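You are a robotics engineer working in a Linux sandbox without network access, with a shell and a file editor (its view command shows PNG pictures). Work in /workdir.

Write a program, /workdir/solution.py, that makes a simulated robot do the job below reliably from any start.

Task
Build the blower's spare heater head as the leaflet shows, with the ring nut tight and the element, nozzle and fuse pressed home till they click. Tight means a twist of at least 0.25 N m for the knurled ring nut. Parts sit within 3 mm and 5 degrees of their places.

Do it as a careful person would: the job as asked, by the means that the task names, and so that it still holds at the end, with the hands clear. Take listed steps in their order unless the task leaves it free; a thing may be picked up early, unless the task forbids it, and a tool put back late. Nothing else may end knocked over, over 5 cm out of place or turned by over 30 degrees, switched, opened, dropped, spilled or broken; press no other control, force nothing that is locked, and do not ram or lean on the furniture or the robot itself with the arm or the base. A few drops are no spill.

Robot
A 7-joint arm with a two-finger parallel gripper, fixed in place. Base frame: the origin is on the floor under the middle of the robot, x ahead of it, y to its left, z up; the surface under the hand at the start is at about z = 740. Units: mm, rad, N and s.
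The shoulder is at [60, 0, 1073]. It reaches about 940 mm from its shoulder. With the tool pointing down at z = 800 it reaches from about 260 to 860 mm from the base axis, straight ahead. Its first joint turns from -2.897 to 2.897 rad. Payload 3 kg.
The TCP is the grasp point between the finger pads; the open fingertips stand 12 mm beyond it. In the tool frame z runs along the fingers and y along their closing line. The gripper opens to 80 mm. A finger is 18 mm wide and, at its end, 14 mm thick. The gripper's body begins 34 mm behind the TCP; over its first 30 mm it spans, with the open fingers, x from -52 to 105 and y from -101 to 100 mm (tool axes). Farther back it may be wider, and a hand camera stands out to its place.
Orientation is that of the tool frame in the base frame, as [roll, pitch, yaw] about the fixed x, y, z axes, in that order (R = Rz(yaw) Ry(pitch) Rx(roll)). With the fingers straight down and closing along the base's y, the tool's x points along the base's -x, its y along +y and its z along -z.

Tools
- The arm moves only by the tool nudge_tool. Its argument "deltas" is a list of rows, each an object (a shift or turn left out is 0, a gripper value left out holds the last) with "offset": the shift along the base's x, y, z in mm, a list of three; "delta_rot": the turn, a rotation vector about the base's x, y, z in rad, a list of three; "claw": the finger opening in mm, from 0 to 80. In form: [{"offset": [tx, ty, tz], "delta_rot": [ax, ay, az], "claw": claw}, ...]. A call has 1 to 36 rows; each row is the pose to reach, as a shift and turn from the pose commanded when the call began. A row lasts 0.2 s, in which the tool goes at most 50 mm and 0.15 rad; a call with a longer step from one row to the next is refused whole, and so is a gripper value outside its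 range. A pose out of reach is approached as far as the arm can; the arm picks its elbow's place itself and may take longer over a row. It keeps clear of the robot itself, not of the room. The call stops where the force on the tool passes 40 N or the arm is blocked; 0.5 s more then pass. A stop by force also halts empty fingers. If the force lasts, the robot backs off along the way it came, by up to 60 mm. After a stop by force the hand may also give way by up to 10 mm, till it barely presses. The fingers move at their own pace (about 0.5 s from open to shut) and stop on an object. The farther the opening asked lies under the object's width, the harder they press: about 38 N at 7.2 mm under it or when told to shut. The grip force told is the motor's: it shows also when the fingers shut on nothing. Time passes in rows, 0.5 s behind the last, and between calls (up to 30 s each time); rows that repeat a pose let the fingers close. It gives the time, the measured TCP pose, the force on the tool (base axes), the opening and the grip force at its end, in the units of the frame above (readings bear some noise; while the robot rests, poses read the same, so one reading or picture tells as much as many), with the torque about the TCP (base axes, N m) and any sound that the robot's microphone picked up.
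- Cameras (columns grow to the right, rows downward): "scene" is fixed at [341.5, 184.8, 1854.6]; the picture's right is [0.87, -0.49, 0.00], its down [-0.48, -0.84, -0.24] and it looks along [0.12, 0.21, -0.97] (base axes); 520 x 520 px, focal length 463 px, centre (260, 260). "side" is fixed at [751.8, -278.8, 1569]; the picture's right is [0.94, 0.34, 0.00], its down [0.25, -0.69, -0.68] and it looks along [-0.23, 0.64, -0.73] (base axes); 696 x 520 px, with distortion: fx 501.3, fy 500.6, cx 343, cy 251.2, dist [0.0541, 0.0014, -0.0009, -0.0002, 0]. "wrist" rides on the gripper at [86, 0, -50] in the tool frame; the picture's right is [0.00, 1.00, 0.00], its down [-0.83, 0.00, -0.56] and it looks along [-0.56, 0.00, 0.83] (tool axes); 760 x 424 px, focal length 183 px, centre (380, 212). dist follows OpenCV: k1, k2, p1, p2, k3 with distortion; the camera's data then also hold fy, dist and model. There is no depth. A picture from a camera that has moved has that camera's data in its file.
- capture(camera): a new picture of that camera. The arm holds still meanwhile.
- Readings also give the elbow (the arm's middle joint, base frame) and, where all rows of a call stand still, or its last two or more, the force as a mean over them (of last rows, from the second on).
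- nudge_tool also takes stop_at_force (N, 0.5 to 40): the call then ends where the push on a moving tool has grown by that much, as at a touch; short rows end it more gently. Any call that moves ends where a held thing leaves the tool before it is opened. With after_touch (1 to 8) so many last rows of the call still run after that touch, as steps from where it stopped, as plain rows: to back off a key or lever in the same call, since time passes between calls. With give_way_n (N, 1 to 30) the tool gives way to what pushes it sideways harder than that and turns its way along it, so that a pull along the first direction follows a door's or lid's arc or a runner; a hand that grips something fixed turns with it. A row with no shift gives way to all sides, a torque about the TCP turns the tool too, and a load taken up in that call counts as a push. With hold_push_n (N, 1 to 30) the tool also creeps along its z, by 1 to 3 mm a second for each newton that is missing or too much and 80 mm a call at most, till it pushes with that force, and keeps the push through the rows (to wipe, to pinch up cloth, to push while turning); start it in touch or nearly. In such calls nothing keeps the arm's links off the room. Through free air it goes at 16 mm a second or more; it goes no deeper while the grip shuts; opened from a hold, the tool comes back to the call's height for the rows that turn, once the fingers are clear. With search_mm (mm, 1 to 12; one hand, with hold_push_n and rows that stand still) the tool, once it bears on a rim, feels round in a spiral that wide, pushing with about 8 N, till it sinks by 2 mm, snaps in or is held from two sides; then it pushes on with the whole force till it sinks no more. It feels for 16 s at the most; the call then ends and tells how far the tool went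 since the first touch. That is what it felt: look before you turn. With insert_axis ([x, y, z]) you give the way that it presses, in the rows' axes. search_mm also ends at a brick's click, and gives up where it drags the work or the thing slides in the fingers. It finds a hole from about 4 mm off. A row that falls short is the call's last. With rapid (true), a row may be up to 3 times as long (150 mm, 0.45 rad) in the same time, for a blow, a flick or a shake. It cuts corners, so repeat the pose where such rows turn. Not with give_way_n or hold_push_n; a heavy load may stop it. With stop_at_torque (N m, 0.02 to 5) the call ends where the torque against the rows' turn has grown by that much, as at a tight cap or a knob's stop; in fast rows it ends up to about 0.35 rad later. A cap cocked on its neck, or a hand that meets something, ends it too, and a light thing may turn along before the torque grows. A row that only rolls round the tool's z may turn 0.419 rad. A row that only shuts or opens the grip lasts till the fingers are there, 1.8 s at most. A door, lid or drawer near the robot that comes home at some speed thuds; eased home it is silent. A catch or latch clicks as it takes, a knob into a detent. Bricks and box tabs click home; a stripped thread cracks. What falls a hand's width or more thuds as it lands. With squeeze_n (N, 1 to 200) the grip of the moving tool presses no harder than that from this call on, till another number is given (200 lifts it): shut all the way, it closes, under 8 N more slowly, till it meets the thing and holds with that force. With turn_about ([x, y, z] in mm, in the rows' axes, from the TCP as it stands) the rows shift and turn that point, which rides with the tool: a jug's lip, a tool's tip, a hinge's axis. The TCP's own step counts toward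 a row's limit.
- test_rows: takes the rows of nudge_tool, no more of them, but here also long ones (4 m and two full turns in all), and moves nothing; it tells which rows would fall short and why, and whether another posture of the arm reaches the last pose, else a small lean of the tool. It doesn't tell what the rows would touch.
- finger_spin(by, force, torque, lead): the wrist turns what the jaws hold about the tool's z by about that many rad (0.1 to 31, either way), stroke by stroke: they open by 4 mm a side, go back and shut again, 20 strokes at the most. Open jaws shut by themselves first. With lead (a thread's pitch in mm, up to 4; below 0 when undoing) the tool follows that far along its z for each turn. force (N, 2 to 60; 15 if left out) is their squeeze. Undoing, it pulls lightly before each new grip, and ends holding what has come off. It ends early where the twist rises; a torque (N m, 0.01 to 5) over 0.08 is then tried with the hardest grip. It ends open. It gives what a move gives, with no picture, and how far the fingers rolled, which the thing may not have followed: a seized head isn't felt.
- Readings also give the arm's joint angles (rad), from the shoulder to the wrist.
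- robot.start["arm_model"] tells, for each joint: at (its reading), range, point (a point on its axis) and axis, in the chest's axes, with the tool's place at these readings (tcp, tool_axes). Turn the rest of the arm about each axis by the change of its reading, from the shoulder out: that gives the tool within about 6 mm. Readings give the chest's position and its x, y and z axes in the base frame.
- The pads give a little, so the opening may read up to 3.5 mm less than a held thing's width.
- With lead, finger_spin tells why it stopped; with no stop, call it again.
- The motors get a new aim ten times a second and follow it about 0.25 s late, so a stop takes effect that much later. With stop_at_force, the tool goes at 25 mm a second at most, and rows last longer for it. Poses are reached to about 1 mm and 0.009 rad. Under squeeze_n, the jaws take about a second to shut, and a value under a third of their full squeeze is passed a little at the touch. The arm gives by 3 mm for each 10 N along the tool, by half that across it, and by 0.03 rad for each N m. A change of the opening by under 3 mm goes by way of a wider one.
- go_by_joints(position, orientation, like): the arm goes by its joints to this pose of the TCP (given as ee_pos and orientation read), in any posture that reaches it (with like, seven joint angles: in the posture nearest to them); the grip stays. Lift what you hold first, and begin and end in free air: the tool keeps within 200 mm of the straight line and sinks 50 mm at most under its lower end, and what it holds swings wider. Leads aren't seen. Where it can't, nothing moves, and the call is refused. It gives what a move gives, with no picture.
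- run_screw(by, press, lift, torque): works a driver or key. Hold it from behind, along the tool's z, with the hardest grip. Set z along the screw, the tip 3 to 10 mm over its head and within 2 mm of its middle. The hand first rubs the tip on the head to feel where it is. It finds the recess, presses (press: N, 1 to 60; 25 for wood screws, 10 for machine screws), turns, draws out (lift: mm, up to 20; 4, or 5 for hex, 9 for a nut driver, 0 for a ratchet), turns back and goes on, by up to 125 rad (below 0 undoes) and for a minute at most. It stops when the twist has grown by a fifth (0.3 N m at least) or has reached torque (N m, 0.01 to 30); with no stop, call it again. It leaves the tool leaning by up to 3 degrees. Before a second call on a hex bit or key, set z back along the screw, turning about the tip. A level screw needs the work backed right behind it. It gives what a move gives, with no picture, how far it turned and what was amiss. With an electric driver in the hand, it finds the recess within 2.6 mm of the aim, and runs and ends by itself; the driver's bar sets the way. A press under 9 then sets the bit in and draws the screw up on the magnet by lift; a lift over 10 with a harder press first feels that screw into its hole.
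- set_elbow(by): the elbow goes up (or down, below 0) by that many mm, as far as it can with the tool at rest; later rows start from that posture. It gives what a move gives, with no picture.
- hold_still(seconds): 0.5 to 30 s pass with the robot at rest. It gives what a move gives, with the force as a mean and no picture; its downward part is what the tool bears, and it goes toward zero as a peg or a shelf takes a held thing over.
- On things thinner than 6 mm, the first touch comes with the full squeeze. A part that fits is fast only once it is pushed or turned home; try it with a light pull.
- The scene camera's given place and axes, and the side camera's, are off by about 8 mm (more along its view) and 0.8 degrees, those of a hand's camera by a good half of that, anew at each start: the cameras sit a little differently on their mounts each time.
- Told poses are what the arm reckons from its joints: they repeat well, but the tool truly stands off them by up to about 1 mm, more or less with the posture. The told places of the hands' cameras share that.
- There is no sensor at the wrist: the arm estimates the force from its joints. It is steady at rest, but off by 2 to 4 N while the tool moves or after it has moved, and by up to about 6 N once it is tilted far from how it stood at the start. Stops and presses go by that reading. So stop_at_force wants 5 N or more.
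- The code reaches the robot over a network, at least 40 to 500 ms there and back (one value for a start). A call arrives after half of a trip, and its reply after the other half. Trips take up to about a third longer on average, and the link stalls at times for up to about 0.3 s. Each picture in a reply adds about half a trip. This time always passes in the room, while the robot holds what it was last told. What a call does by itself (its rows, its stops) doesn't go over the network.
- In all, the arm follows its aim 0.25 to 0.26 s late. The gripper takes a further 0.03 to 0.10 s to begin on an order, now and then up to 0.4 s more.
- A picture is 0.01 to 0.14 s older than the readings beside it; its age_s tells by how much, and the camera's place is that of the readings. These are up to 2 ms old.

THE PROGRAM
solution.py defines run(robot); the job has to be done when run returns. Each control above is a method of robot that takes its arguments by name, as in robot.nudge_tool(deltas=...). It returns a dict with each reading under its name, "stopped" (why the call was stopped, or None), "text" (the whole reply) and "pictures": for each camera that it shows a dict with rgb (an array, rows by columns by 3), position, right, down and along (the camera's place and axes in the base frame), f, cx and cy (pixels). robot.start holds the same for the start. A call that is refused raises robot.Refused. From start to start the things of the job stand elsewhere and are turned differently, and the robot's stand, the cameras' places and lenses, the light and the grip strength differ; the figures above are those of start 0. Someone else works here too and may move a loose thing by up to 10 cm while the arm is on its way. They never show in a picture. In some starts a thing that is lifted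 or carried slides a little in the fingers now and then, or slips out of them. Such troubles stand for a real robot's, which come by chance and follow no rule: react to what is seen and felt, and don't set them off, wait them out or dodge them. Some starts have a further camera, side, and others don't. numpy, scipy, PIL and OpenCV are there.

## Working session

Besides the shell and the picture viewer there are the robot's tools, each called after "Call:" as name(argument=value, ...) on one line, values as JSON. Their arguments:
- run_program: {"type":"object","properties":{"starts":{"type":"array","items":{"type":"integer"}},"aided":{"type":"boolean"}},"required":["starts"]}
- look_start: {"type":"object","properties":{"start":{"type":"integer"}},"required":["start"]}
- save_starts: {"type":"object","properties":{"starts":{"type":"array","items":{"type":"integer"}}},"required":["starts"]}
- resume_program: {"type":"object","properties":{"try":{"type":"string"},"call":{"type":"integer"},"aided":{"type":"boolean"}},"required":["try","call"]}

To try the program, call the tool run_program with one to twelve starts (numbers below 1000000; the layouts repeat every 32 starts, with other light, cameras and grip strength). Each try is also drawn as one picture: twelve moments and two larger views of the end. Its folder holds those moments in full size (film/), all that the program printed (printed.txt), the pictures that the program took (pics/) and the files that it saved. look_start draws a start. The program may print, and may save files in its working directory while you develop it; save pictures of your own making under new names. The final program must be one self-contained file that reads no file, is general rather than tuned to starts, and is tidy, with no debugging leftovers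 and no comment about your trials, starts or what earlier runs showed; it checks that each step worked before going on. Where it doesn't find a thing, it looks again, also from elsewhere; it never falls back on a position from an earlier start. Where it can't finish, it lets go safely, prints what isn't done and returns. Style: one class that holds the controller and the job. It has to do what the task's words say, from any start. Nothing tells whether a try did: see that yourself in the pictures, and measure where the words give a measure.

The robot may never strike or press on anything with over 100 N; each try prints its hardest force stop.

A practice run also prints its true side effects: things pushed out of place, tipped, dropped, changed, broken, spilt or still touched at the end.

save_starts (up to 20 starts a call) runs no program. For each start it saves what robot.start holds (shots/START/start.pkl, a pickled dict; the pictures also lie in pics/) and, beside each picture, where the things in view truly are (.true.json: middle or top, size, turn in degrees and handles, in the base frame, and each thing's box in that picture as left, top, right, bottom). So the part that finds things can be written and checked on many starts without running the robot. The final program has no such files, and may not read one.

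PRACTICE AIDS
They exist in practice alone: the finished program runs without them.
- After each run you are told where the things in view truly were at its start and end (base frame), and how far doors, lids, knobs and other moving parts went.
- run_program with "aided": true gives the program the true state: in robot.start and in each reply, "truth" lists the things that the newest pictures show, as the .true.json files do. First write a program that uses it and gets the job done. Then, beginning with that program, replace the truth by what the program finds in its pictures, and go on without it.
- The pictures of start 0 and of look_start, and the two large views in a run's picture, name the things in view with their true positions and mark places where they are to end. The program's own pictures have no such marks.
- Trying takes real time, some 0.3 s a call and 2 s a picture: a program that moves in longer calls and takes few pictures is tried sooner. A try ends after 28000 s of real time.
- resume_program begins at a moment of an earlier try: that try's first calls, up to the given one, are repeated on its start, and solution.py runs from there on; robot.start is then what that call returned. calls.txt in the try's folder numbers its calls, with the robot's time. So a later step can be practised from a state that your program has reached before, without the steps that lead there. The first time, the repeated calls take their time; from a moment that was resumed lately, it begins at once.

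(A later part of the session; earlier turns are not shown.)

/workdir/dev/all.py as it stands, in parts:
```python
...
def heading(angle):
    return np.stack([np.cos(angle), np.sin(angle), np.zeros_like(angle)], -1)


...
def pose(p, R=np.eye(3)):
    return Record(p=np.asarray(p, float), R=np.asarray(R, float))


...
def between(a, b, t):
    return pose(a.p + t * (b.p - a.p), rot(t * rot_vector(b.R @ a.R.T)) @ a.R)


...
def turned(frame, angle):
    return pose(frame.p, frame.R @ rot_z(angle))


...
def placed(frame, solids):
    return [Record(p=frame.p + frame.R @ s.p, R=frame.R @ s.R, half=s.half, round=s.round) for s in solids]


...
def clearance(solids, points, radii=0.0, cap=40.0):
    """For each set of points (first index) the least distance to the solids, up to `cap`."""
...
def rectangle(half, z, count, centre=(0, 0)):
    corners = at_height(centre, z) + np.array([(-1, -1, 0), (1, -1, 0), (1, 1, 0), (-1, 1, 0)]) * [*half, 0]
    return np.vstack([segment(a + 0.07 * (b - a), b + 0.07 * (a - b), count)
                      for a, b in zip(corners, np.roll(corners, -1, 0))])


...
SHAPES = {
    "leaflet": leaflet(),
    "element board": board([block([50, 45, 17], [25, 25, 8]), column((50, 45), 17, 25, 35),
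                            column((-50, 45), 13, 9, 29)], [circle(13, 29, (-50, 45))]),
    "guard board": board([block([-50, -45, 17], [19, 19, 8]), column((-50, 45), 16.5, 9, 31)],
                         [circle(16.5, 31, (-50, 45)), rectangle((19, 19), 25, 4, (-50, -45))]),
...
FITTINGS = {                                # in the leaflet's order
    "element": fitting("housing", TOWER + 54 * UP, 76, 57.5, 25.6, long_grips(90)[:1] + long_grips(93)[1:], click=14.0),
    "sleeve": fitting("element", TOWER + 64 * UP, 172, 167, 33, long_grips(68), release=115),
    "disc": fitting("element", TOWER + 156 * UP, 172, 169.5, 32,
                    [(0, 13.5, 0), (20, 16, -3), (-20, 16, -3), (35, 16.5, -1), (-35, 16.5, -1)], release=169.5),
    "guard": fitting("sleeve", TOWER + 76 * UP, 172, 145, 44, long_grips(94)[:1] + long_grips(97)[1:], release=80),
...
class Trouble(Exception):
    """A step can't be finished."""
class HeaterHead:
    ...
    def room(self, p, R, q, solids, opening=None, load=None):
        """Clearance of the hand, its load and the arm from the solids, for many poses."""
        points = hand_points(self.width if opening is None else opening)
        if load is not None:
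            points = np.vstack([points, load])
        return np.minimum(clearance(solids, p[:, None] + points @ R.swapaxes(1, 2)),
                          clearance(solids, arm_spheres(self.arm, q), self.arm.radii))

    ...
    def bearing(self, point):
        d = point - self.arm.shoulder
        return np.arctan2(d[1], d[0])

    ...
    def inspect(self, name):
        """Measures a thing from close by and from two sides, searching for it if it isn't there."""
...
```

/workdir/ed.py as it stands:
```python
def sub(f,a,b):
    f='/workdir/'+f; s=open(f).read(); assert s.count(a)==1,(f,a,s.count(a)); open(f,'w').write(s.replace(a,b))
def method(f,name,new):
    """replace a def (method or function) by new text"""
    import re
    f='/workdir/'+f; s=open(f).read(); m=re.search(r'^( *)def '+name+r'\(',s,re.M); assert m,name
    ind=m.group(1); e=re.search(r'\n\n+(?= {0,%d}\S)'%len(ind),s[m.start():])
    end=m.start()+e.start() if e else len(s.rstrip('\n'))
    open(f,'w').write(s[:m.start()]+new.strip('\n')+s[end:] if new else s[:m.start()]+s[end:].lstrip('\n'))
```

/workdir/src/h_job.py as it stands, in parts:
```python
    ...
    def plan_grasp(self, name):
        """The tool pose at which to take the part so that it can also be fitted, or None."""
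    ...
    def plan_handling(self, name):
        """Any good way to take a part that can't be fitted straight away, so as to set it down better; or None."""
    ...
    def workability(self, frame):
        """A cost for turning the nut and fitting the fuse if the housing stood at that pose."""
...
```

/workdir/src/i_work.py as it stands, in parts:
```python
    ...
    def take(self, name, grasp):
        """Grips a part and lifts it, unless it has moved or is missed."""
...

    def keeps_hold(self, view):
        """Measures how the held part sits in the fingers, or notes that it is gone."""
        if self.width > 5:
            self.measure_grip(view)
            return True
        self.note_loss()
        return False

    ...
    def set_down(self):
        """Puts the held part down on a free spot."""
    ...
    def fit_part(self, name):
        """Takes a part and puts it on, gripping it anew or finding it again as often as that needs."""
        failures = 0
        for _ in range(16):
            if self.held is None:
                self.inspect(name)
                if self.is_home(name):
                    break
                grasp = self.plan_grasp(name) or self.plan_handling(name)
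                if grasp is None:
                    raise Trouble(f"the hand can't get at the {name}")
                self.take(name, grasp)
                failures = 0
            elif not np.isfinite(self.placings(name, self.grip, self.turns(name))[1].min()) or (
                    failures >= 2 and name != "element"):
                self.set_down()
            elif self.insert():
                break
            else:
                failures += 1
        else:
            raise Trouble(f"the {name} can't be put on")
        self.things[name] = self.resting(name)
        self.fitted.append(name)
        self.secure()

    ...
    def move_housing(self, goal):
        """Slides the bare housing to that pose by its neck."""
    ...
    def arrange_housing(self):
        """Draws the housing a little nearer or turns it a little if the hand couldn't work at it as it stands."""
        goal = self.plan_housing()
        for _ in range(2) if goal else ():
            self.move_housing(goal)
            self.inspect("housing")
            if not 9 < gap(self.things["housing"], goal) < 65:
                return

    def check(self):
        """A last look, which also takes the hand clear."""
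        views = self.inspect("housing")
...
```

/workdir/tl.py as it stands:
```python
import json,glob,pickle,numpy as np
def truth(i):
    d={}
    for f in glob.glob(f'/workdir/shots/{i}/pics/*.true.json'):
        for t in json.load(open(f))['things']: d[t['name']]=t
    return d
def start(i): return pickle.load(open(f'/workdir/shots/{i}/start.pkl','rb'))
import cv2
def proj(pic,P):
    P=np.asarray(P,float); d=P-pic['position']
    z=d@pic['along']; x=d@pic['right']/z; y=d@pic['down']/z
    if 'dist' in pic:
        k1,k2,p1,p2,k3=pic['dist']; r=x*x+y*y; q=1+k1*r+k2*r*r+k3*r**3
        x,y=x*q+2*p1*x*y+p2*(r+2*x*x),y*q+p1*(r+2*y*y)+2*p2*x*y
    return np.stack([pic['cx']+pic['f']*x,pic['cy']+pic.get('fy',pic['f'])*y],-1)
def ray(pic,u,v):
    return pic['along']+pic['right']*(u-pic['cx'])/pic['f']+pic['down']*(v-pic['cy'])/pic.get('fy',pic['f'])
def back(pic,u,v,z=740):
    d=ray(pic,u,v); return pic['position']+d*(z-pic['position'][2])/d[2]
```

```bash
cd /workdir; cat dev/hooks.py dev/trace.py lg mk.sh; cat dev/t24.py; cat dev/lib.py
```

```text
# ---- development hooks
import pickle, time
np.set_printoptions(precision=2, suppress=True, linewidth=170)
STD=('clock','ee_pos','orientation','wrist_force','ft_torque','width','gripper_force','joint angles','elbow','joints allow','chest ','mean force','stops so far','taken')
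def log(*a):
    with open('log.txt','a') as f: print(*a,file=f)
class Spy:
    def __init__(s,r):
        s.r=r; s.start=r.start; s.Refused=r.Refused; s.truth={}; s.shots=[]; s.last=r.start; s.see(r.start); s.n=0; s.truth0=dict(s.truth)
    def see(s,o):
        for t in o.get('truth',[]) or []: s.truth[t['name']]=t
    def __getattr__(s,name):
        f=getattr(s.r,name)
        def call(**kw):
            o=f(**kw); s.see(o); s.n+=1
            if 'ee_pos' in o: s.last=o
            ex=[l[:150] for l in o.get('text','').split('\n') if l and not l.startswith(STD)]
            if ex: log('   >>',s.n,s.last.get('clock'),ex)
            if name=='capture':
                s.shots.append(dict(cam=kw['camera'],pic=o['pictures'][kw['camera']],ee_pos=s.last['ee_pos'],orientation=s.last['orientation'],width=s.last['width'],truth=dict(s.truth),n=s.n,clock=s.last.get('clock')))
            return o
        return call
    def save(s,**more):
        pickle.dump(dict(start={k:v for k,v in s.start.items()},shots=s.shots,truth=s.truth,truth0=s.truth0,**more),open('shots.pkl','wb'))


SHORT={'heater housing':'housing','mica sleeve':'sleeve','diffuser disc':'disc','ribbed guard':'guard','heating element':'element','knurled ring nut':'nut','copper nozzle':'nozzle','thermal fuse':'fuse','heater leaflet':'leaflet'}
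def tru(job,name):
    t={SHORT.get(k,k):v for k,v in job.robot.truth.items()}.get(name)
    return '' if t is None else f"T{name} {t['centre']} y{t['yaw']:.0f} t{t['tilt']} {t['foot_top_z']}"
def fr(name,f):
    c=f.p+f.R[:,2]*(SHAPES[name].length/2 if name in FITTINGS else 38)
    return f'{name} {c.round(1)} y{np.degrees(yaw_of(f)):.1f} t{np.degrees(tilt_of(f)):.1f}'
def gr(g): return 'None' if g is None else f'{g.p.round(2)} ax{np.degrees(np.arctan2(g.R[0,2],-g.R[2,2])):.2f}'
def trace(method,show):
    inner=getattr(HeaterHead,method)
    def outer(self,*a,**k):
        before=Record(things=dict(self.things),grip=self.grip,held=self.held,fits=len(FITS))
        out=inner(self,*a,**k)
        try:
            text=show(self,before,out,*a,**k)
        except Exception as e: text=f'trace error {e!r}'
        if text is not None: log(f"{self.robot.n:4d} {self.robot.last['clock']:6.1f} {method}",text)
        return out
    setattr(HeaterHead,method,outer)
FITS=[]
_fo=fit_outline
def fit_outline(thing,*a,**k):
    f=_fo(thing,*a,**k); FITS.append(f); return f
def note_shot(s,**k):
    if s.robot.shots: s.robot.shots[-1].setdefault('notes',[]).append(dict(k,things={n:(f.p,f.R) for n,f in s.things.items()},held=s.held,grip=s.grip and (s.grip.p,s.grip.R),fitted=list(s.fitted),mount=(s.mount.p,s.mount.R)))
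trace('glance',lambda s,b,o: note_shot(s,what='glance'))
trace('survey',lambda s,b,o: ' '.join(n for n in SHAPES if n not in s.things))
trace('search',lambda s,b,o,n: fr(n,s.things[n])+' '+tru(s,n))
trace('inspect',lambda s,b,o,n: note_shot(s,what='inspect',name=n,views=len(o)) or fr(n,s.things[n])+f' sup {s.fit(n,s.things[n],o,[.01]*3+[1e-5]*3).support:.2f} '+tru(s,n))
trace('confirm',lambda s,b,o,n,*a: note_shot(s,what='confirm',name=n,ok=o) or f'{o} {fr(n,s.things[n])} d{(s.things[n].p-b.things[n].p).round(2)} sup {FITS[-1].support:.2f}/{FITS[-1].count} '+tru(s,n))
trace('measure_grip',lambda s,b,o,v: note_shot(s,what='grip',ok=o) or f'{o} w{s.width} {gr(b.grip)} -> '+f'{gr(s.grip)} near {FITS[b.fits].support:.2f}/{FITS[b.fits].count} best {max(f.support for f in FITS[b.fits:]):.2f} n{len(FITS)-b.fits}'+'  '+fr(b.held,compose(s.tool,s.grip))+' '+tru(s,b.held))
trace('take',lambda s,b,o,n,t: f'{n} {s.held is not None} c{t.cost:.1f} w{s.width} q{s.joints}')
trace('travel',lambda s,b,o,g,*a: None if o else f'FAILED {g.p} gap {gap(s.tool,g):.1f} q{s.joints}')
trace('change_posture',lambda s,b,o,g: f'{o} q{s.joints}')
trace('line_up',lambda s,b,o: f'{o and o.p} q{s.joints}')
trace('sink',lambda s,b,o,h,st,trim=None: f'{o} to {h:.1f} foot {s.foot()} '+(f'off {(compose(s.tool,s.grip).p-trim)[:2]} ' if trim is not None else '')+f'lag {(s.tool.p-s.aim.p).round(1)} F{s.force} c{s.clicks}')
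trace('feed',lambda s,b,o,p: f'{o}')
trace('press',lambda s,b,o,*a: f'{o} z {s.tool.p[2]} foot {s.foot() if s.held else None} c{s.clicks}')
trace('insert',lambda s,b,o: f'{b.held} {o} c{s.clicks}')
trace('plan_strokes',lambda s,b,o: o and f'{[h is o.hold for h in NUT_HOLDS].index(True)} {o.first:.2f} {o.last:.2f}')
trace('stroke',lambda s,b,o,p: f'{o} lag {(s.tool.p-s.aim.p).round(1)} c{s.clicks}')
trace('wrench',lambda s,b,o,p: f'{o:.2f}')
trace('poke',lambda s,b,o,n: f'{n} c{s.clicks}')
trace('set_down',lambda s,b,o: fr(b.held,s.things[b.held]) if b.held in s.things else 'lost')
trace('note_loss',lambda s,b,o: f'{b.held} at {s.tool.p}')
trace('move_housing',lambda s,b,o,g: fr('housing',g)+' got '+fr('housing',s.things['housing']))
trace('height_of',lambda s,b,o,n,v: f'{n} {o and round(o,1)}')
trace('swing_joints',lambda s,b,o,*a: f'{o} q{s.joints}')
trace('plan_handling',lambda s,b,o,n: o and f'{n} {gr(compose(inverse(o.tool),o.frame))} c{o.cost:.1f}')
HeaterHead.clicks=property(lambda s: s.snaps-s.pops)
trace('tighten',lambda s,b,o: 'done')


def run(robot):
    import traceback
    spy=Spy(robot); job=HeaterHead(spy)
    try:
        job.work(); log('END',job.done); print(round(spy.last['clock']),'s')
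    except Exception as e:
        print('CRASH',repr(e)[:200]); log(traceback.format_exc())
    spy.save()
#!/usr/bin/env python
"""lg RUN [pattern] [from] [to]: compact log"""
import sys,re,glob
run=glob.glob('/workdir/runs/'+sys.argv[1])[0]; pat=sys.argv[2] if len(sys.argv)>2 else '.'
lo=int(sys.argv[3]) if len(sys.argv)>3 else 0; hi=int(sys.argv[4]) if len(sys.argv)>4 else 1e9
for l in open(run+'/log.txt'):
    l=l.rstrip(); m=re.match(r'\s*(?:>> )?(\d+)',l); n=int(m.group(1)) if m else lo
    if not lo<=n<=hi or not re.search(pat,l): continue
    if pat=='.' and 'sink True' in l: continue
    l=re.sub(r'; the commanded pose now.*','',l).replace('the force on the tool changed by as much as was asked','F')
    l=re.sub(r'\.0(?=[,\]])','',l); l=re.sub(r'\s+',' ',l).replace('[ ','[').replace(' ]',']').replace(', ',' ')
    print(l[:230])
cd /workdir && cat src/[a-i]*_*.py dev/hooks.py dev/trace.py > solution.py && python -m py_compile solution.py && wc -l solution.py
exec(open('/workdir/dev/lib.py').read())
for i in map(int,sys.argv[1:]):
    job=world(i); t0=time.time(); w=job.workability(job.things['housing']); g=job.plan_housing()
    print(i,f'{w:.1f}',g and (g.p-job.things['housing'].p,np.degrees(yaw_of(g)-yaw_of(job.things['housing'])).round()),f'{time.time()-t0:.0f}s',end='; ')
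import sys,glob,pickle,time; sys.path.insert(0,'/workdir')
exec(compile(''.join(open(f).read() for f in sorted(glob.glob('/workdir/src/[a-i]*_*.py'))),'/workdir/dev/all.py','exec'))
open('/workdir/dev/all.py','w').write(''.join(open(f).read() for f in sorted(glob.glob('/workdir/src/[a-i]*_*.py'))))
import tl
np.set_printoptions(precision=2,suppress=True,linewidth=170)
SHORT={'heater housing':'housing','mica sleeve':'sleeve','diffuser disc':'disc','ribbed guard':'guard','heating element':'element','knurled ring nut':'nut','copper nozzle':'nozzle','thermal fuse':'fuse','heater leaflet':'leaflet','element board':'eboard','guard board':'gboard'}
def short(T): return {SHORT.get(k,k):v for k,v in T.items()}
class Stub:
    def __init__(s,start): s.start=start
def shot_view(job,s):
    v=make_view(s['pic']); v.tool=pose(s['ee_pos'],Rotation.from_euler('xyz',s['orientation']).as_matrix())
    v.free=hand_mask(v,job.mount,s['width']); mount_camera([v],job.mount); v.tone=table_tone(v,job.table_points(20.)); v.rgb=s['pic']['rgb']; v.truth=short(s.get('truth',{})); v.n=s.get('n')
    return v
def load(run,n=None):
    d=pickle.load(open(glob.glob(f'/workdir/runs/{run}')[0]+'/shots.pkl','rb'))
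    job=HeaterHead(Stub(d['start'])); job.first_look()
    V=[shot_view(job,s) for s in d['shots'][:n] if s['cam']=='wrist']
    return job,V,d
def sheet(ims,cols,name='a'):
    h=max(i.shape[0] for i in ims); w=max(i.shape[1] for i in ims)
    ims=[np.pad(i,((0,h-i.shape[0]),(0,w-i.shape[1]),(0,0))) for i in ims]; ims+=[ims[0]*0]*(-len(ims)%cols)
    cv2.imwrite(f'/workdir/v/{name}.png',np.vstack([np.hstack(ims[r:r+cols]) for r in range(0,len(ims),cols)])[:,:,::-1])
def survey_set(i):
    """calibrated survey views of layout i, with truth"""
    import os
    f=f'/workdir/dev/cache_{i}.pkl'
    run=f'018_start{i}' if i<12 else f'019_start{i}'
    job,V,d=load(run)
    if os.path.exists(f): job.mount=pose(*pickle.load(open(f,'rb'))); mount_camera(V,job.mount)
    else:
        job.mount=calibrate(V,job.mount,job.table_points(1.5)); pickle.dump((job.mount.p,job.mount.R),open(f,'wb'))
    T=short(tl.truth(i)); T.update(short(d['truth']))
    return job,V,T
def crop(v,c,half,size=130,img=None):
    u=project(v,np.array(c,float)); s=half*v.K[0,0]/max((c-v.o)@v.A[:,2],1)
    M=np.array([[size/2/s,0,size/2-u[0]*size/2/s],[0,size/2/s,size/2-u[1]*size/2/s]])
    return cv2.warpAffine(v.rgb if img is None else img,M,(size,size),flags=cv2.INTER_CUBIC),M
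def nearest(V,c,n):
    ok=[v for v in V if sample(v.free,project(v,np.array(c,float))[None])[0]>.9]
    return sorted(ok,key=lambda v:np.linalg.norm(v.o-c))[:n]
LONG={'element board':'eboard','guard board':'gboard'}
def centre(name,f):
    if name=='leaflet': return f.p+f.R@[94,0,133]
    if 'board' in name: return f.p+[0,0,17 if name[0]=='e' else 15]
    if name=='housing': return f.p+[0,0,38]
    return f.p+f.R[:,2]*SHAPES[name].length/2
def error(name,f,T):
    t=T.get(LONG.get(name,name))
    if t is None: return np.zeros(3),0.
    e=centre(name,f)-t['centre']
    if hasattr(SHAPES[name],'length'): return e,np.degrees(tilt_of(f))-t['tilt']
    return e,np.degrees(wrap(yaw_of(f)-np.radians(t['yaw']+90*(name=='leaflet'))))
def overlay(v,name,f,half,size=260,solids=()):
    im,M=crop(v,centre(name,f),half,size); im=np.clip(im*(110/max(np.median(im),30)),0,255).astype(np.uint8)
    P,_=outline(SHAPES[name],f,v,solids)
    for u in project(v,P)@M[:,:2].T+M[:,2]: cv2.circle(im,tuple(int(k*8) for k in u),6,(255,0,255),-1,cv2.LINE_AA,3)
    return im
def old(job,run):
    out=[]
    for s in pickle.load(open(f'/workdir/runs/{run}_start1/shots.pkl','rb'))['shots']:
        s=dict(s,ee_pos=s['p'],orientation=Rotation.from_matrix(s['R']).as_euler('xyz')); s['width']=s.get('width') or 80.
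        out.append(shot_view(job,s)); out[-1].tag=s['tag']
    return out
def true_pose(name,t):
    return pose(at_height(t['centre'],t['foot_top_z'][0]),rot_z(np.radians(t['yaw'])))
def crisp_at(v,P,Tn):
    px=project(v,P); n=unit(project(v,P+Tn)-px)[:,::-1]*[1,-1]
    return edge_profiles(v,px,n,np.array([0.]))[:,0]
def hough(S,cases,rs,zs,half=1.2):
    """edge vote for rims (near and far half apart) and for upright silhouettes"""
    out=np.zeros((3,len(zs),len(rs))); Z,Rr=np.meshgrid(zs,rs,indexing='ij'); n=0
    for f,W in cases:
        for v in W:
            eye=(v.o-f.p)@f.R; a0=np.arctan2(eye[1],eye[0]); n+=1
            for k,angs in enumerate((np.linspace(-1.5,1.5,13),np.pi+np.linspace(-1.5,1.5,13))):
                for a in a0+angs:
                    P=(Rr.reshape(-1,1)*heading(a)+Z.reshape(-1,1)*UP)@f.R.T+f.p
                    out[k]+=crisp_at(v,P,f.R@heading(a+np.pi/2)).reshape(Z.shape)/13
            for s in (-1,1):
                P=(Rr.reshape(-1,1)*heading(a0+s*np.arccos(Rr.ravel()/np.hypot(*eye[:2])))+Z.reshape(-1,1)*UP)@f.R.T+f.p
                out[2]+=crisp_at(v,P,f.R[:,2]).reshape(Z.shape)/2
    return out/n
def peaks(m,rs,zs,n=5):
    k=np.flatnonzero(m==cv2.dilate(m,np.ones((9,9)))); k=k[np.argsort(-m.flat[k])[:n]]
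    return ' '.join(f'({rs[i%len(rs)]:.1f},{zs[i//len(rs)]:.1f}:{100*m.flat[i]:.0f})' for i in k)
def world(i):
    """job with things placed from the survey (layouts < 22) or from the truth"""
    job=HeaterHead(Stub(tl.start(i)))
    if i<22: job.table,job.things=pickle.load(open(f'/workdir/dev/world_{i}.pkl','rb')); return job
    job.first_look(); T=short(tl.truth(i))
    for name in SHAPES:
        t=T.get(LONG.get(name,name))
        if t is None: continue
        y=np.radians(t['yaw'])
        if name=='leaflet': job.things[name]=pose(at_height(t['centre'],740)-94*heading(y+np.pi/2),rot_z(y+np.pi/2))
        elif name in FITTINGS and t['tilt']>45:
            R=rot_z(y)@rot([0,np.pi/2,0]); job.things[name]=pose(np.array(t['centre'])-R[:,2]*SHAPES[name].length/2,R)
        elif name in FITTINGS: job.things[name]=pose(np.array(t['centre'])-UP*(SHAPES[name].length/2-(t['tilt']>3)*3),rot_z(y))
        else: job.things[name]=pose(at_height(t['centre'],740),rot_z(y))
    if 'leaflet' not in job.things: job.things['leaflet']=compose(job.table,pose([130,300,0]))
    return job
def shots(run):
    """views of a traced run with their notes"""
    d=pickle.load(open(glob.glob(f'/workdir/runs/{run}')[0]+'/shots.pkl','rb')); out=[]
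    job=HeaterHead(Stub(d['start']))
    for s in d['shots']:
        if 'notes' not in s: continue
        N=s['notes']; v=make_view(s['pic']); v.rgb=s['pic']['rgb']; v.tool=pose(s['ee_pos'],Rotation.from_euler('xyz',s['orientation']).as_matrix())
        v.mount=pose(*N[-1]['mount']); v.width=s['width']; v.free=hand_mask(v,v.mount,v.width); mount_camera([v],v.mount); v.notes=N; v.n=s['n']; v.truth=short(s['truth']); v.held=N[0]['held']
        v.grip=N[0]['grip'] and pose(*N[0]['grip']); v.things={k:pose(*f) for k,f in N[-1]['things'].items()}; v.fitted=N[-1]['fitted']
        out.append(v)
    return out
def first_grips(runs):
    out={}
    for r in runs:
        last=None
        for v in shots(r):
            if v.held and v.held!=last: out.setdefault(v.held,[]).append(v)
            last=v.held
    return out
```

```bash
cd /workdir; cat > /tmp/e1.py <<'EOF'
from ed import *
method('src/h_job.py','plan_housing','''    def in_the_way(self, goal):
        """The things that the housing would push against on its way to that pose."""
        rim = np.vstack([rectangle((76, 66), z, 8)[:, :3] for z in (4, 12)])
        places = [between(self.things["housing"], goal, t) for t in (0, 0.33, 0.67, 1)]
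        swept = np.array([place.p + rim @ place.R.T for place in places])
        rooms = {name: clearance(placed(frame, SHAPES[name].solids), swept) for name, frame in self.things.items()}
        return [name for name, room in rooms.items() if name != "housing" and room[1:].min() < min(4, room[0] - 0.5)]

    def plan_housing(self):
        """A better pose for the housing within a small shift and turn, or None if it will do as it stands."""
        frame, best = self.things["housing"], None
        least = self.workability(frame) - 2
        for pull, turn in ((36, 0), (0, -0.3), (0, 0.35), (36, -0.3), (36, 0.35)) if least > 2.5 else ():
            goal = turned(pose(frame.p - pull * heading(self.bearing(frame.p)), frame.R), turn)
            blocking = self.in_the_way(goal)
            if all(name in FITTINGS and name != "element" for name in blocking):
                cost = self.workability(goal) + 0.3 * (turn != 0) + len(blocking)
                if cost < least:
                    best, least = goal, cost
        return best
''')
sub('src/i_work.py','''                grasp = self.plan_grasp(name) or self.plan_handling(name)
                if grasp is None:
                    raise Trouble(f"the hand can't get at the {name}")
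                self.take(name, grasp)
''','''                self.pick_up(name)
''')
sub('src/i_work.py','''    def keeps_hold(self, view):''','''    def pick_up(self, name):
        grasp = self.plan_grasp(name) or self.plan_handling(name)
        if grasp is None:
            raise Trouble(f"the hand can't get at the {name}")
        self.take(name, grasp)

    def keeps_hold(self, view):''')
sub('src/i_work.py','''        goal = self.plan_housing()
        for _ in range(2) if goal else ():
            self.move_housing(goal)
''','''        goal = self.plan_housing()
        for _ in range(2) if goal else ():
            for name in set(self.in_the_way(goal)) & set(FITTINGS):
                self.inspect(name)
                self.pick_up(name)
                if self.held:
                    self.set_down()
            self.move_housing(goal)
''')
EOF
python /tmp/e1.py && OMP_NUM_THREADS=1 python dev/t24.py 2 25 30 23 18; echo; sh mk.sh
```

```text
2 20.7 (array([-28.31, -22.23,   0.  ]), np.float64(0.0)) 24s; 25 8.0 (array([-26.43, -24.45,   0.  ]), np.float64(-17.0)) 27s; 30 20.8 (array([-27.78, -22.9 ,   0.  ]), np.float64(20.0)) 29s; 23 0.7 None 8s; 18 0.8 None 7s; 
1915 solution.py
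```

```bash
cd /workdir; ls -ld --time-style=full-iso runs/02* | awk '{print $7,$9}'
```

```text
12:14:33.958555676 runs/020_start6
12:33:18.778505161 runs/021_start1
12:37:02.930495095 runs/021_start21
12:35:08.162500249 runs/021_start6
12:33:15.646505302 runs/021_start8
13:13:30.742396843 runs/022_start1
12:48:51.010463296 runs/022_start21
13:09:54.950406534 runs/022_start6
13:09:53.846406583 runs/022_start8
13:39:19.266327300 runs/023_start6
```

Call:
run_program(starts=[2,18,19,23,25,30], aided=true)

```text
start 2: the program ran to its end; ended at 1235 s after 659 calls; force stops 0; side effects: none; picture: runs/024_start2/film.png
truly, at the start (base frame, mm): heater housing middle [601.0, 425.0, 778.0], turned 44.0 degrees; mica sleeve middle [244.0, 744.0, 794.0], turned -92.0 degrees; diffuser disc middle [303.0, 566.0, 755.0], turned -160.0 degrees; ribbed guard middle [648.0, 314.0, 769.0], turned -134.0 degrees; heating element middle [385.0, 671.0, 810.0], turned -57.0 degrees; knurled ring nut middle [593.0, 233.0, 750.0], turned -159.0 degrees; copper nozzle middle [491.0, 287.0, 766.0], turned 127.0 degrees; thermal fuse middle [643.0, 95.0, 760.0], turned -113.0 degrees; element board middle [320.0, 688.0, 757.0], turned -57.0 degrees
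truly, at the end (base frame, mm): heater housing middle [576.0, 405.0, 778.0], turned 38.0 degrees; mica sleeve middle [570.0, 387.0, 849.0], turned -95.0 degrees; diffuser disc middle [570.0, 387.0, 902.0], turned -167.0 degrees; ribbed guard middle [570.0, 388.0, 876.0], turned -155.0 degrees; heating element middle [570.0, 388.0, 853.0], turned -142.0 degrees; knurled ring nut middle [570.0, 388.0, 814.0], turned 17.0 degrees; copper nozzle middle [570.0, 388.0, 947.0], turned 122.0 degrees; thermal fuse middle [621.0, 312.0, 748.0], turned 113.0 degrees; guard board middle [762.0, 154.0, 755.0], turned -45.0 degrees
Stopped because the hand can't get at the fuse. Not done: fuse, last check.
1235 s

start 18: the program ran to its end; ended at 812 s after 434 calls; force stops 0; side effects: none; picture: runs/024_start18/film.png
truly, at the start (base frame, mm): heater housing middle [592.0, 481.0, 778.0], turned -46.0 degrees; mica sleeve middle [211.0, 832.0, 757.0], turned -126.0 degrees; diffuser disc middle [507.0, 643.0, 746.0], turned 37.0 degrees; ribbed guard middle [775.0, 137.0, 809.0], turned 31.0 degrees; heating element middle [368.0, 688.0, 810.0], turned -38.0 degrees; knurled ring nut middle [553.0, 316.0, 750.0], turned -18.0 degrees; copper nozzle middle [636.0, 195.0, 771.0], turned -164.0 degrees; thermal fuse middle [702.0, 166.0, 769.0], turned -117.0 degrees; element board middle [301.0, 683.0, 757.0], turned -38.0 degrees
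truly, at the end (base frame, mm): heater housing middle [591.0, 481.0, 778.0], turned -47.0 degrees; mica sleeve middle [573.0, 485.0, 849.0], turned -58.0 degrees; diffuser disc middle [573.0, 485.0, 902.0], turned 32.0 degrees; ribbed guard middle [573.0, 485.0, 876.0], turned 29.0 degrees; heating element middle [573.0, 485.0, 853.0], turned -47.0 degrees; knurled ring nut middle [573.0, 485.0, 814.0], turned -30.0 degrees; copper nozzle middle [573.0, 485.0, 947.0], turned -150.0 degrees; thermal fuse middle [615.0, 440.0, 791.0], turned 4.0 degrees; guard board middle [778.0, 209.0, 755.0], turned -45.0 degrees; element board middle [301.0, 683.0, 757.0], turned -38.0 degrees
The heater head is built.
812 s

start 19: the program ran to its end; ended at 1176 s after 600 calls; force stops 0; side effects: none; picture: runs/024_start19/film.png
truly, at the start (base frame, mm): heater housing middle [648.0, -26.0, 778.0], turned 17.0 degrees; mica sleeve middle [718.0, 495.0, 785.0], turned -80.0 degrees; diffuser disc middle [535.0, 441.0, 755.0], turned 24.0 degrees; ribbed guard middle [631.0, -161.0, 800.0], turned 40.0 degrees; heating element middle [636.0, 337.0, 810.0], turned -86.0 degrees; knurled ring nut middle [418.0, -383.0, 750.0], turned -32.0 degrees; copper nozzle middle [432.0, -62.0, 766.0], turned 148.0 degrees; thermal fuse middle [569.0, -180.0, 748.0], turned 4.0 degrees; guard board middle [598.0, -302.0, 755.0], turned -90.0 degrees
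truly, at the end (base frame, mm): heater housing middle [647.0, -28.0, 778.0], turned 10.0 degrees; mica sleeve middle [634.0, -41.0, 849.0], turned -71.0 degrees; diffuser disc middle [634.0, -41.0, 902.0], turned 19.0 degrees; ribbed guard middle [634.0, -41.0, 876.0], turned 36.0 degrees; heating element middle [634.0, -41.0, 853.0], turned -170.0 degrees; knurled ring nut middle [634.0, -41.0, 814.0], turned -51.0 degrees; copper nozzle middle [634.0, -40.0, 948.0], turned 145.0 degrees; thermal fuse middle [371.0, -450.0, 748.0], turned -90.0 degrees; guard board middle [598.0, -302.0, 755.0], turned -90.0 degrees
Stopped because the fuse can't be put on. Not done: fuse, last check.
1176 s

start 23: the program ran to its end; ended at 207 s after 109 calls; force stops 0; side effects: none; picture: runs/024_start23/film.png
truly, at the start (base frame, mm): heater housing middle [483.0, 357.0, 778.0], turned 123.0 degrees; mica sleeve middle [557.0, 461.0, 785.0], turned -101.0 degrees; diffuser disc middle [258.0, 746.0, 746.0], turned 141.0 degrees; ribbed guard middle [669.0, 454.0, 800.0], turned -92.0 degrees; heating element middle [407.0, 588.0, 810.0], turned -45.0 degrees; knurled ring nut middle [680.0, 300.0, 750.0], turned -141.0 degrees; copper nozzle middle [917.0, 81.0, 775.0], turned -154.0 degrees; thermal fuse middle [801.0, 93.0, 769.0], turned -80.0 degrees; element board middle [339.0, 591.0, 757.0], turned -45.0 degrees
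truly, at the end (base frame, mm): heater housing middle [483.0, 357.0, 778.0], turned 123.0 degrees; mica sleeve middle [500.0, 350.0, 849.0], turned -98.0 degrees; diffuser disc middle [258.0, 746.0, 746.0], turned 141.0 degrees; ribbed guard middle [669.0, 454.0, 800.0], turned -92.0 degrees; heating element middle [500.0, 350.0, 853.0], turned -57.0 degrees; knurled ring nut middle [680.0, 300.0, 750.0], turned -141.0 degrees; copper nozzle middle [917.0, 81.0, 775.0], turned -154.0 degrees; thermal fuse middle [801.0, 93.0, 769.0], turned -80.0 degrees; element board middle [339.0, 591.0, 757.0], turned -45.0 degrees; heater leaflet middle [626.0, 733.0, 873.0], turned -46.0 degrees
Stopped because the hand can't get at the disc. Not done: disc, guard, nut, nozzle, fuse, tightening, last check.
207 s

start 25: the program ran to its end; ended at 833 s after 463 calls; force stops 0; side effects: none; picture: runs/024_start25/film.png
truly, at the start (base frame, mm): heater housing middle [648.0, 544.0, 778.0], turned 170.0 degrees; mica sleeve middle [484.0, 589.0, 785.0], turned -159.0 degrees; diffuser disc middle [190.0, 778.0, 746.0], turned 88.0 degrees; ribbed guard middle [497.0, 307.0, 800.0], turned -98.0 degrees; heating element middle [362.0, 628.0, 810.0], turned -67.0 degrees; knurled ring nut middle [464.0, 207.0, 750.0], turned -18.0 degrees; copper nozzle middle [867.0, 242.0, 766.0], turned -34.0 degrees; thermal fuse middle [390.0, 529.0, 760.0], turned 114.0 degrees; element board middle [301.0, 656.0, 757.0], turned -67.0 degrees
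truly, at the end (base frame, mm): heater housing middle [648.0, 544.0, 778.0], turned 169.0 degrees; mica sleeve middle [664.0, 550.0, 849.0], turned -93.0 degrees; diffuser disc middle [665.0, 551.0, 902.0], turned 41.0 degrees; ribbed guard middle [664.0, 551.0, 876.0], turned -17.0 degrees; heating element middle [664.0, 551.0, 853.0], turned -11.0 degrees; knurled ring nut middle [664.0, 551.0, 814.0], turned 32.0 degrees; copper nozzle middle [665.0, 551.0, 948.0], turned -28.0 degrees; thermal fuse middle [603.0, 562.0, 791.0], turned 120.0 degrees; element board middle [301.0, 656.0, 757.0], turned -67.0 degrees; guard board middle [742.0, 174.0, 755.0], turned -45.0 degrees; heater leaflet middle [512.0, 877.0, 873.0], turned -45.0 degrees
The heater head is built.
832 s

start 30: the program ran to its end; ended at 972 s after 485 calls; force stops 0; side effects: hh fuse is still touched; picture: runs/024_start30/film.png
truly, at the start (base frame, mm): heater housing middle [618.0, 460.0, 778.0], turned 38.0 degrees; mica sleeve middle [535.0, 591.0, 785.0], turned -167.0 degrees; diffuser disc middle [416.0, 368.0, 746.0], turned 169.0 degrees; ribbed guard middle [867.0, 222.0, 809.0], turned -119.0 degrees; heating element middle [455.0, 677.0, 810.0], turned -44.0 degrees; knurled ring nut middle [763.0, 67.0, 755.0], turned 144.0 degrees; copper nozzle middle [769.0, 295.0, 766.0], turned 18.0 degrees; thermal fuse middle [952.0, 92.0, 769.0], turned 39.0 degrees
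truly, at the end (base frame, mm): heater housing middle [595.0, 441.0, 778.0], turned 45.0 degrees; mica sleeve middle [591.0, 424.0, 849.0], turned -166.0 degrees; diffuser disc middle [590.0, 424.0, 902.0], turned 168.0 degrees; ribbed guard middle [592.0, 424.0, 876.0], turned -120.0 degrees; heating element middle [591.0, 424.0, 853.0], turned -135.0 degrees; knurled ring nut middle [591.0, 424.0, 814.0], turned 127.0 degrees; copper nozzle middle [592.0, 424.0, 948.0], turned 17.0 degrees; thermal fuse middle [229.0, 514.0, 820.0], turned -18.0 degrees; element board middle [388.0, 679.0, 757.0], turned -44.0 degrees
Stopped because the fuse can't be set down. Not done: fuse, last check.
971 s
```

```bash
cd /workdir; ls runs | tail -8; ./lg 024_start2 'fuse|heard|FAILED|move_housing|set_down|note_loss|wrench|plan_' | head -70
```

```text
022_start8
023_start6
024_start18
024_start19
024_start2
024_start23
024_start25
024_start30
 28 43.2 plan_strokes 0 5.59 4.18
 28 43.2 plan_strokes 0 5.66 4.18
 28 43.2 plan_strokes 0 5.66 4.18
 28 43.2 plan_strokes 0 5.58 4.17
 28 43.2 plan_strokes 0 5.66 4.18
 28 43.2 plan_strokes 0 5.65 4.17
 39 95.6 move_housing housing [572.9 403. 778.5] y44.6 t0.0 got housing [576.7 403.6 778.6] y44.2 t0.1
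 56 122.6 move_housing housing [572.9 403. 778.5] y44.6 t0.0 got housing [575.2 404. 778.5] y43.8 t0.1
 >> 97 186.1 ['heard: snap']
 191 344.7 plan_handling guard [29.32 -0. 0.] ax-90.00 c5.7
 >> 202 384.3 ['heard: thud' 'stopped in row 21: the held thing left the tool; the commanded pose is now the measured one']
 202 384.3 travel FAILED [161.24 508.48 808.21] gap 87.3 q[0.94 0.13 0.4 2.57 -0.13 0.46 -0.9]
 205 386.8 note_loss guard at [155.4 439.3 860.3]
 205 386.8 set_down lost
 >> 293 549.6 ['heard: pop']
 401 725.4 set_down nut [139.7 530.6 759.7] y-179.6 t0.1
 >> 461 831.4 ['heard: snap']
 463 834.9 plan_strokes 0 5.80 4.32
 531 987.4 wrench 0.67
 >> 581 1066.1 ['heard: snap']
 593 1084.9 inspect fuse [643.4 94.5 760.5] y-1.5 t0.0 sup 0.56 Tfuse [643 95 760] y-113 t0 [740 780]
 597 1093.9 confirm True fuse [644. 94.8 760.5] y-1.5 t0.0 d[0.59 0.38 0.01] sup 0.57/66 Tfuse [643 95 760] y-113 t0 [740 780]
 603 1103.2 measure_grip True w15.1 [20.55 0. 29.3] ax-35.01 -> [19.74 0.02 28.58] ax-34.99 near 0.59/40 best 0.63 n8 fuse [643.7 94.6 821.6] y-1.5 t0.0 Tfuse [643 94 820] y-112 t0 [800 840]
 603 1103.2 take fuse True c0.6 w15.1 q[0.09 0.46 0.04 2.15 1.32 0.46 -2.1]
 604 1113.5 travel FAILED [619.66 425.86 853.2] gap 277.2 q[0.29 0.61 0.01 1.82 0.69 0.82 -2.05]
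 607 1115.7 note_loss fuse at [655.6 244.1 844.5]
 607 1115.7 insert fuse False c2
 618 1136.5 search fuse [527.3 76.1 746.5] y42.6 t96.6 Tfuse [528 77 748] y-156 t90 [737 759]
 625 1148.8 inspect fuse [528.7 75.5 748.2] y26.2 t90.7 sup 0.51 Tfuse [528 77 748] y-156 t90 [737 759]
 628 1154.8 confirm True fuse [528.7 75.4 748.2] y26.2 t90.7 d[-0.05 -0.1 -0.] sup 0.56/80 Tfuse [528 77 748] y-156 t90 [737 759]
 634 1164.1 measure_grip True w14.9 [18.67 0. 30.29] ax-44.96 -> [18.45 0.01 30.27] ax-44.94 near 0.61/55 best 0.67 n8 fuse [528.7 74.9 807.9] y26.2 t90.7 Tfuse [528 77 808] y-156 t90 [797 819]
 634 1164.1 take fuse True c1.8 w14.9 q[-0.17 0.48 0.08 2.17 0.75 1.08 0.5]
 >> 635 1175.9 ['heard: thud' 'stopped in row 23: the held thing left the tool; the commanded pose is now the measured one']
 635 1175.9 travel FAILED [626.1 420.92 852.91] gap 242.5 q[-0.11 0.85 0.51 1.58 0.35 1.18 -1.22]
 638 1178.1 note_loss fuse at [622. 288.9 841.]
 638 1178.1 insert fuse False c2
 650 1201.4 search fuse [620.5 312.4 747.6] y-2.6 t106.2 Tfuse [621 312 748] y113 t90 [740 756]
 657 1226.6 inspect fuse [620.1 311.7 748.] y-157.7 t87.4 sup 0.56 Tfuse [621 312 748] y113 t90 [740 756]
```

```bash
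cd /workdir; ls -l --time-style=full-iso runs/024_*/log.txt | awk '{print $7,$9}'; ./lg 024_start2 . 170 410 | cut -c1-210 | head -80
```

```text
14:22:03.210932731 runs/024_start18/log.txt
14:27:57.751444509 runs/024_start19/log.txt
14:32:06.230185075 runs/024_start2/log.txt
14:07:39.670250937 runs/024_start23/log.txt
14:23:38.516531514 runs/024_start25/log.txt
14:24:28.362205638 runs/024_start30/log.txt
 172 310.0 swing_joints True q[0.49 0.59 0. 1.73 -0. 0.83 0.48]
 182 326.9 swing_joints True q[0.46 0.4 0.04 1.87 -0.2 0.66 -2.55]
 184 328.0 search guard [633.3 288.4 762.5] y-27.7 t91.0 Tguard [633 288 762] y-114 t91 [727 798]
 189 343.6 swing_joints True q[0.47 0.53 0. 1.85 -0. 0.77 0.49]
 191 344.7 inspect guard [633.3 288.3 762.1] y-27.3 t91.1 sup 0.60 Tguard [633 288 762] y-114 t91 [727 798]
 191 344.7 plan_handling guard [29.32 -0. 0.] ax-90.00 c5.7
 193 366.8 swing_joints True q[0.43 0.67 0.01 1.77 -0.03 0.69 -2.24]
 195 367.9 confirm True guard [633. 288.5 762.2] y-27.3 t91.1 d[-0.35 0.17 0.01] sup 0.58/154 Tguard [633 288 762] y-114 t91 [727 798]
 201 377.9 measure_grip True w42.4 [29.37 0. -0.21] ax-90.06 -> [29.43 0.02 -0.42] ax-89.91 near 0.55/74 best 0.55 n8 guard [632.9 288.1 822.6] y-27.3 t91.1 Tguard [633 288 822] y-114 t91 [787 858]
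 201 377.9 take guard True c5.7 w42.4 q[0.41 0.67 0.03 1.78 -0.05 0.69 -2.23]
 >> 202 384.3 ['heard: thud' 'stopped in row 21: the held thing left the tool; the commanded pose is now the measured one']
 202 384.3 travel FAILED [161.24 508.48 808.21] gap 87.3 q[0.94 0.13 0.4 2.57 -0.13 0.46 -0.9]
 205 386.8 note_loss guard at [155.4 439.3 860.3]
 205 386.8 set_down lost
 206 388.4 swing_joints True q[1.23 0.12 0.13 2.57 -0.05 0.46 -0.96]
 215 405.2 search guard [231.6 293.1 763.] y-44.0 t91.7 Tguard [232 293 763] y-134 t91 [730 797]
 217 411.3 swing_joints True q[1.09 -0.21 -0.01 2.92 -0.01 0.43 -1.97]
 221 418.3 swing_joints True q[1.01 -0.19 0.05 2.89 0.02 0.44 0.08]
 223 419.4 inspect guard [231.8 292.9 762.9] y-44.1 t91.4 sup 0.53 Tguard [232 293 763] y-134 t91 [730 797]
 225 426.2 swing_joints True q[1.44 0.34 0.04 2.46 -0.79 1.22 -0.28]
 227 427.2 confirm True guard [231.5 292.9 762.9] y-44.1 t91.4 d[-0.3 0. -0.] sup 0.58/150 Tguard [232 293 763] y-134 t91 [730 797]
 233 437.2 measure_grip True w43.6 [55.11 0. 79.83] ax-34.89 -> [54.78 0.18 80.23] ax-34.68 near 0.52/116 best 0.53 n8 guard [231.8 292.6 822.1] y-50.6 t91.1 Tguard [232 293 822] y-134 t91 [789 856]
 233 437.2 take guard True c1.0 w43.6 q[1.42 0.34 0.06 2.46 -0.8 1.22 -0.27]
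 235 445.1 swing_joints True q[0.57 0.22 -0.03 1.94 0.76 0.88 -1.65]
 237 446.2 measure_grip True w43.6 [54.78 0.18 80.23] ax-34.68 -> [54.91 0.25 80.28] ax-34.67 near 0.49/117 best 0.49 n8 guard [570.9 388.1 1005.3] y98.5 t0.3 Tguard [570 388 1005] y-147 t1 [944 1066]
 237 446.2 confirm True housing [576.7 404.5 778.8] y38.4 t0.1 d[0.44 -0.69 0.] sup 0.63/130 Thousing [576 405 778] y39 t0 [740 816]
 237 446.2 confirm True sleeve [570.9 387.9 850.3] y38.4 t0.1 d[-0.32 0.52 0.02] sup 0.67/60 Tsleeve [570 388 849] y-98 t0 [804 895]
 237 446.2 line_up [570.86 387.92 740.83] q[0.57 0.22 -0.03 1.94 0.76 0.88 -1.65]
 >> 248 465.4 ["stopped in row 5: F
 248 465.4 sink False to 146.2 foot [-0.54 0.2 150.12] off [-0.32 -0.33] lag [-0. -0.6 0.3] F[1.7 -0.8 -1.5] c1
 251 470.1 feed True
 259 484.9 confirm True housing [576.9 404.6 778.8] y38.4 t0.1 d[0.25 0.08 0.] sup 0.59/100 Thousing [576 405 778] y39 t0 [740 816]
 259 484.9 confirm True guard [571.1 387.5 877.3] y38.4 t0.1 d[-0.21 0.08 0.02] sup 0.56/195 Tguard [571 389 877] y-153 t0 [816 937]
 259 484.9 insert guard True c1
 264 497.4 swing_joints True q[0.42 0.56 -0.01 1.98 0.02 0.61 0.08]
 266 498.5 inspect nut [590.5 228.6 750.4] y-0.7 t22.1 sup 0.37 Tnut [589 224 750] y-161 t0 [740 761]
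 269 506.4 confirm True nut [590.9 230.1 750.4] y-0.7 t22.1 d[0.44 1.53 -0.01] sup 0.41/88 Tnut [589 224 750] y-161 t0 [740 761]
 275 516.4 measure_grip True w56.8 [-14.82 -0. 15.97] ax50.07 -> [-10.17 0.01 13.79] ax51.37 near 0.38/75 best 0.52 n37 nut [591.9 233.6 814.3] y-0.8 t23.3 Tnut [589 225 811] y-161 t0 [800 821]
 275 516.4 take nut True c0.6 w56.8 q[0.3 0.47 0.09 2.17 1.05 0.42 1.26]
 277 524.3 swing_joints True q[0.49 -0. 0.14 2.27 1.44 0.43 1.34]
 277 524.3 change_posture True q[0.49 -0. 0.14 2.27 1.44 0.43 1.34]
 280 526.8 measure_grip True w56.8 [-10.17 0.01 13.79] ax51.37 -> [-10.01 0.02 13.81] ax51.39 near 0.46/68 best 0.48 n36 nut [571.6 387.5 980.1] y-6.7 t0.2 Tnut [569 381 973] y-171 t23 [947 999]
 280 526.8 confirm True housing [576.9 405.1 778.8] y38.4 t0.1 d[-0.07 0.44 -0.] sup 0.62/69 Thousing [576 405 778] y39 t0 [740 816]
 280 526.8 confirm True guard [571. 388.2 877.3] y38.4 t0.1 d[-0.46 0.27 -0.] sup 0.47/95 Tguard [571 389 877] y-153 t0 [816 937]
 280 526.8 line_up [570.93 388.2 740.83] q[0.49 0.23 0.15 2.14 1.64 0.4 1.11]
 289 543.6 sink False to 179.6 foot [-0.2 0.66 181.54] off [0.14 0.37] lag [0.3 0.5 2.5] F[1.1 -0.4 3.] c1
 291 546.6 sink False to 179.6 foot [-0.47 0.63 181.44] off [-0.13 0.34] lag [-0.1 0.4 1.9] F[-0.1 0.4 2.1] c1
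 >> 293 549.6 ['heard: pop']
 293 549.6 sink False to 179.4 foot [-0.08 0.76 181.44] off [0.26 0.47] lag [0.3 0.5 2.] F[0. -0.9 1.6] c0
 295 552.8 sink False to 179.7 foot [0.39 1.17 181.04] off [0.24 0.38] lag [0.2 0.3 1.5] F[1.4 -0.6 2.3] c0
 >> 297 555.8 ["stopped in row 6: F
 297 555.8 sink False to 179.5 foot [-0.32 1.72 181.13] off [0.52 0.93] lag [0.5 0.9 0.] F[0.4 -1.4 1.2] c0
 299 558.8 sink False to 179.5 foot [-0.48 0.35 181.34] off [0.36 0.56] lag [0.4 0.5 2.] F[0.4 -2.2 2.7] c0
 301 562.0 sink False to 179.4 foot [0.7 0.46 181.34] off [0.54 0.67] lag [0.6 0.7 2.] F[1.9 -1.8 1.9] c0
 >> 303 565.2 ["stopped in row 6: F
 303 565.2 sink False to 179.5 foot [0.87 1.1 181.02] off [0.04 0.25] lag [0.1 0.3 0.] F[0.6 -2.6 0.] c0
 305 568.2 sink False to 179.0 foot [0.21 1.93 180.83] off [0.26 0.37] lag [0.3 0.3 1.8] F[0.5 -1.2 1.8] c0
 307 571.2 sink False to 179.2 foot [-0.88 1.56 180.94] off [0.27 0.25] lag [0.2 0.2 2.] F[0.8 0.4 0.7] c0
 309 574.4 sink False to 178.5 foot [-1.1 1.16 181.04] off [0.54 0.87] lag [0.5 0.8 2.2] F[2.1 -0.7 1.3] c0
 311 577.5 sink False to 178.8 foot [-0.3 -0.44 181.14] off [0.85 0.29] lag [0.8 0.2 2.1] F[2.1 -1. 2.8] c0
 313 580.7 sink False to 178.8 foot [0.38 -0.3 181.02] off [0.43 0.68] lag [0.4 0.5 2.] F[1. -0.4 2.3] c0
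 315 583.9 sink False to 179.3 foot [0.79 0.37 181.24] off [-0.04 0.64] lag [0.1 0.5 2.1] F[-2.1 -0.6 2.3] c0
 317 587.1 sink False to 178.9 foot [1.16 2.11 181.02] off [-0.38 1.13] lag [-0.2 0.9 1.8] F[-0.7 -1.1 2.2] c0
 319 590.3 sink False to 178.6 foot [0.58 2.5 181.12] off [-0.09 0.48] lag [0. 0.3 2.2] F[1.8 -0.9 2.6] c0
 321 593.5 sink False to 178.7 foot [-0.48 2.79 181.32] off [0.2 0.53] lag [0.4 0.5 2.3] F[1.1 0.1 2.7] c0
 323 596.6 sink False to 179.4 foot [-1.6 1.53 181.03] off [0.27 -0.05] lag [0.1 0.1 1.7] F[1.6 -1.3 2.1] c0
 325 599.6 sink False to 179.0 foot [-1.72 0.87 181.14] off [0.61 0.58] lag [0.6 0.6 2.1] F[2. -1.1 2.4] c0
 327 602.8 sink False to 179.0 foot [-1.6 -1.04 181.54] off [0.27 -0.04] lag [0.1 0. 2.4] F[0.7 -1.8 1.5] c0
 329 606.0 sink False to 179.4 foot [-0.68 -0.95 181.44] off [0.01 0.74] lag [-0.1 0.8 1.9] F[2.1 -1.4 2.7] c0
 331 609.2 sink False to 179.0 foot [0.69 -1.37 181.03] off [0.03 0.08] lag [-0. 0.1 1.6] F[0.4 -1.1 1.4] c0
 333 612.2 sink False to 179.0 foot [1.16 0.31 181.02] off [-0.38 0.7] lag [-0.3 0.4 2.] F[1. -1.8 2.9] c0
 333 612.2 feed False
 334 615.1 insert nut False c0
 337 617.5 measure_grip True w56.7 [-10.01 0.02 13.81] ax51.39 -> [-9.86 0.04 14.11] ax51.38 near 0.46/68 best 0.48 n36 nut [571.6 387.9 980.] y-6.6 t0.3 Tnut [569 381 973] y-171 t25 [946 1000]
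 337 617.5 confirm True housing [576.6 405.3 778.8] y38.4 t0.1 d[-0.29 0.26 -0.] sup 0.62/70 Thousing [576 405 778] y39 t0 [740 816]
 337 617.5 confirm True guard [570.8 387.6 877.3] y38.4 t0.1 d[0.11 -0.87 0.01] sup 0.44/99 Tguard [571 387 877] y-154 t0 [816 937]
 337 617.5 line_up [570.75 387.58 740.82] q[0.47 0.23 0.17 2.14 1.63 0.39 1.11]
 346 634.3 sink False to 179.3 foot [-0.09 -0.33 181.17] off [0.13 0.25] lag [0.2 0.4 2.2] F[1.3 -0.2 1.7] c0
 348 637.4 sink False to 179.2 foot [0.01 -0.33 180.87] off [0.23 0.25] lag [0.5 0.1 1.7] F[2. -1.1 1.3] c0
 350 640.4 sink False to 179.1 foot [0.02 -0.14 180.87] off [0.25 0.45] lag [0.2 0.4 2.] F[1.7 -1.8 2.7] c0
```

View /workdir/runs/024_start2/film.png

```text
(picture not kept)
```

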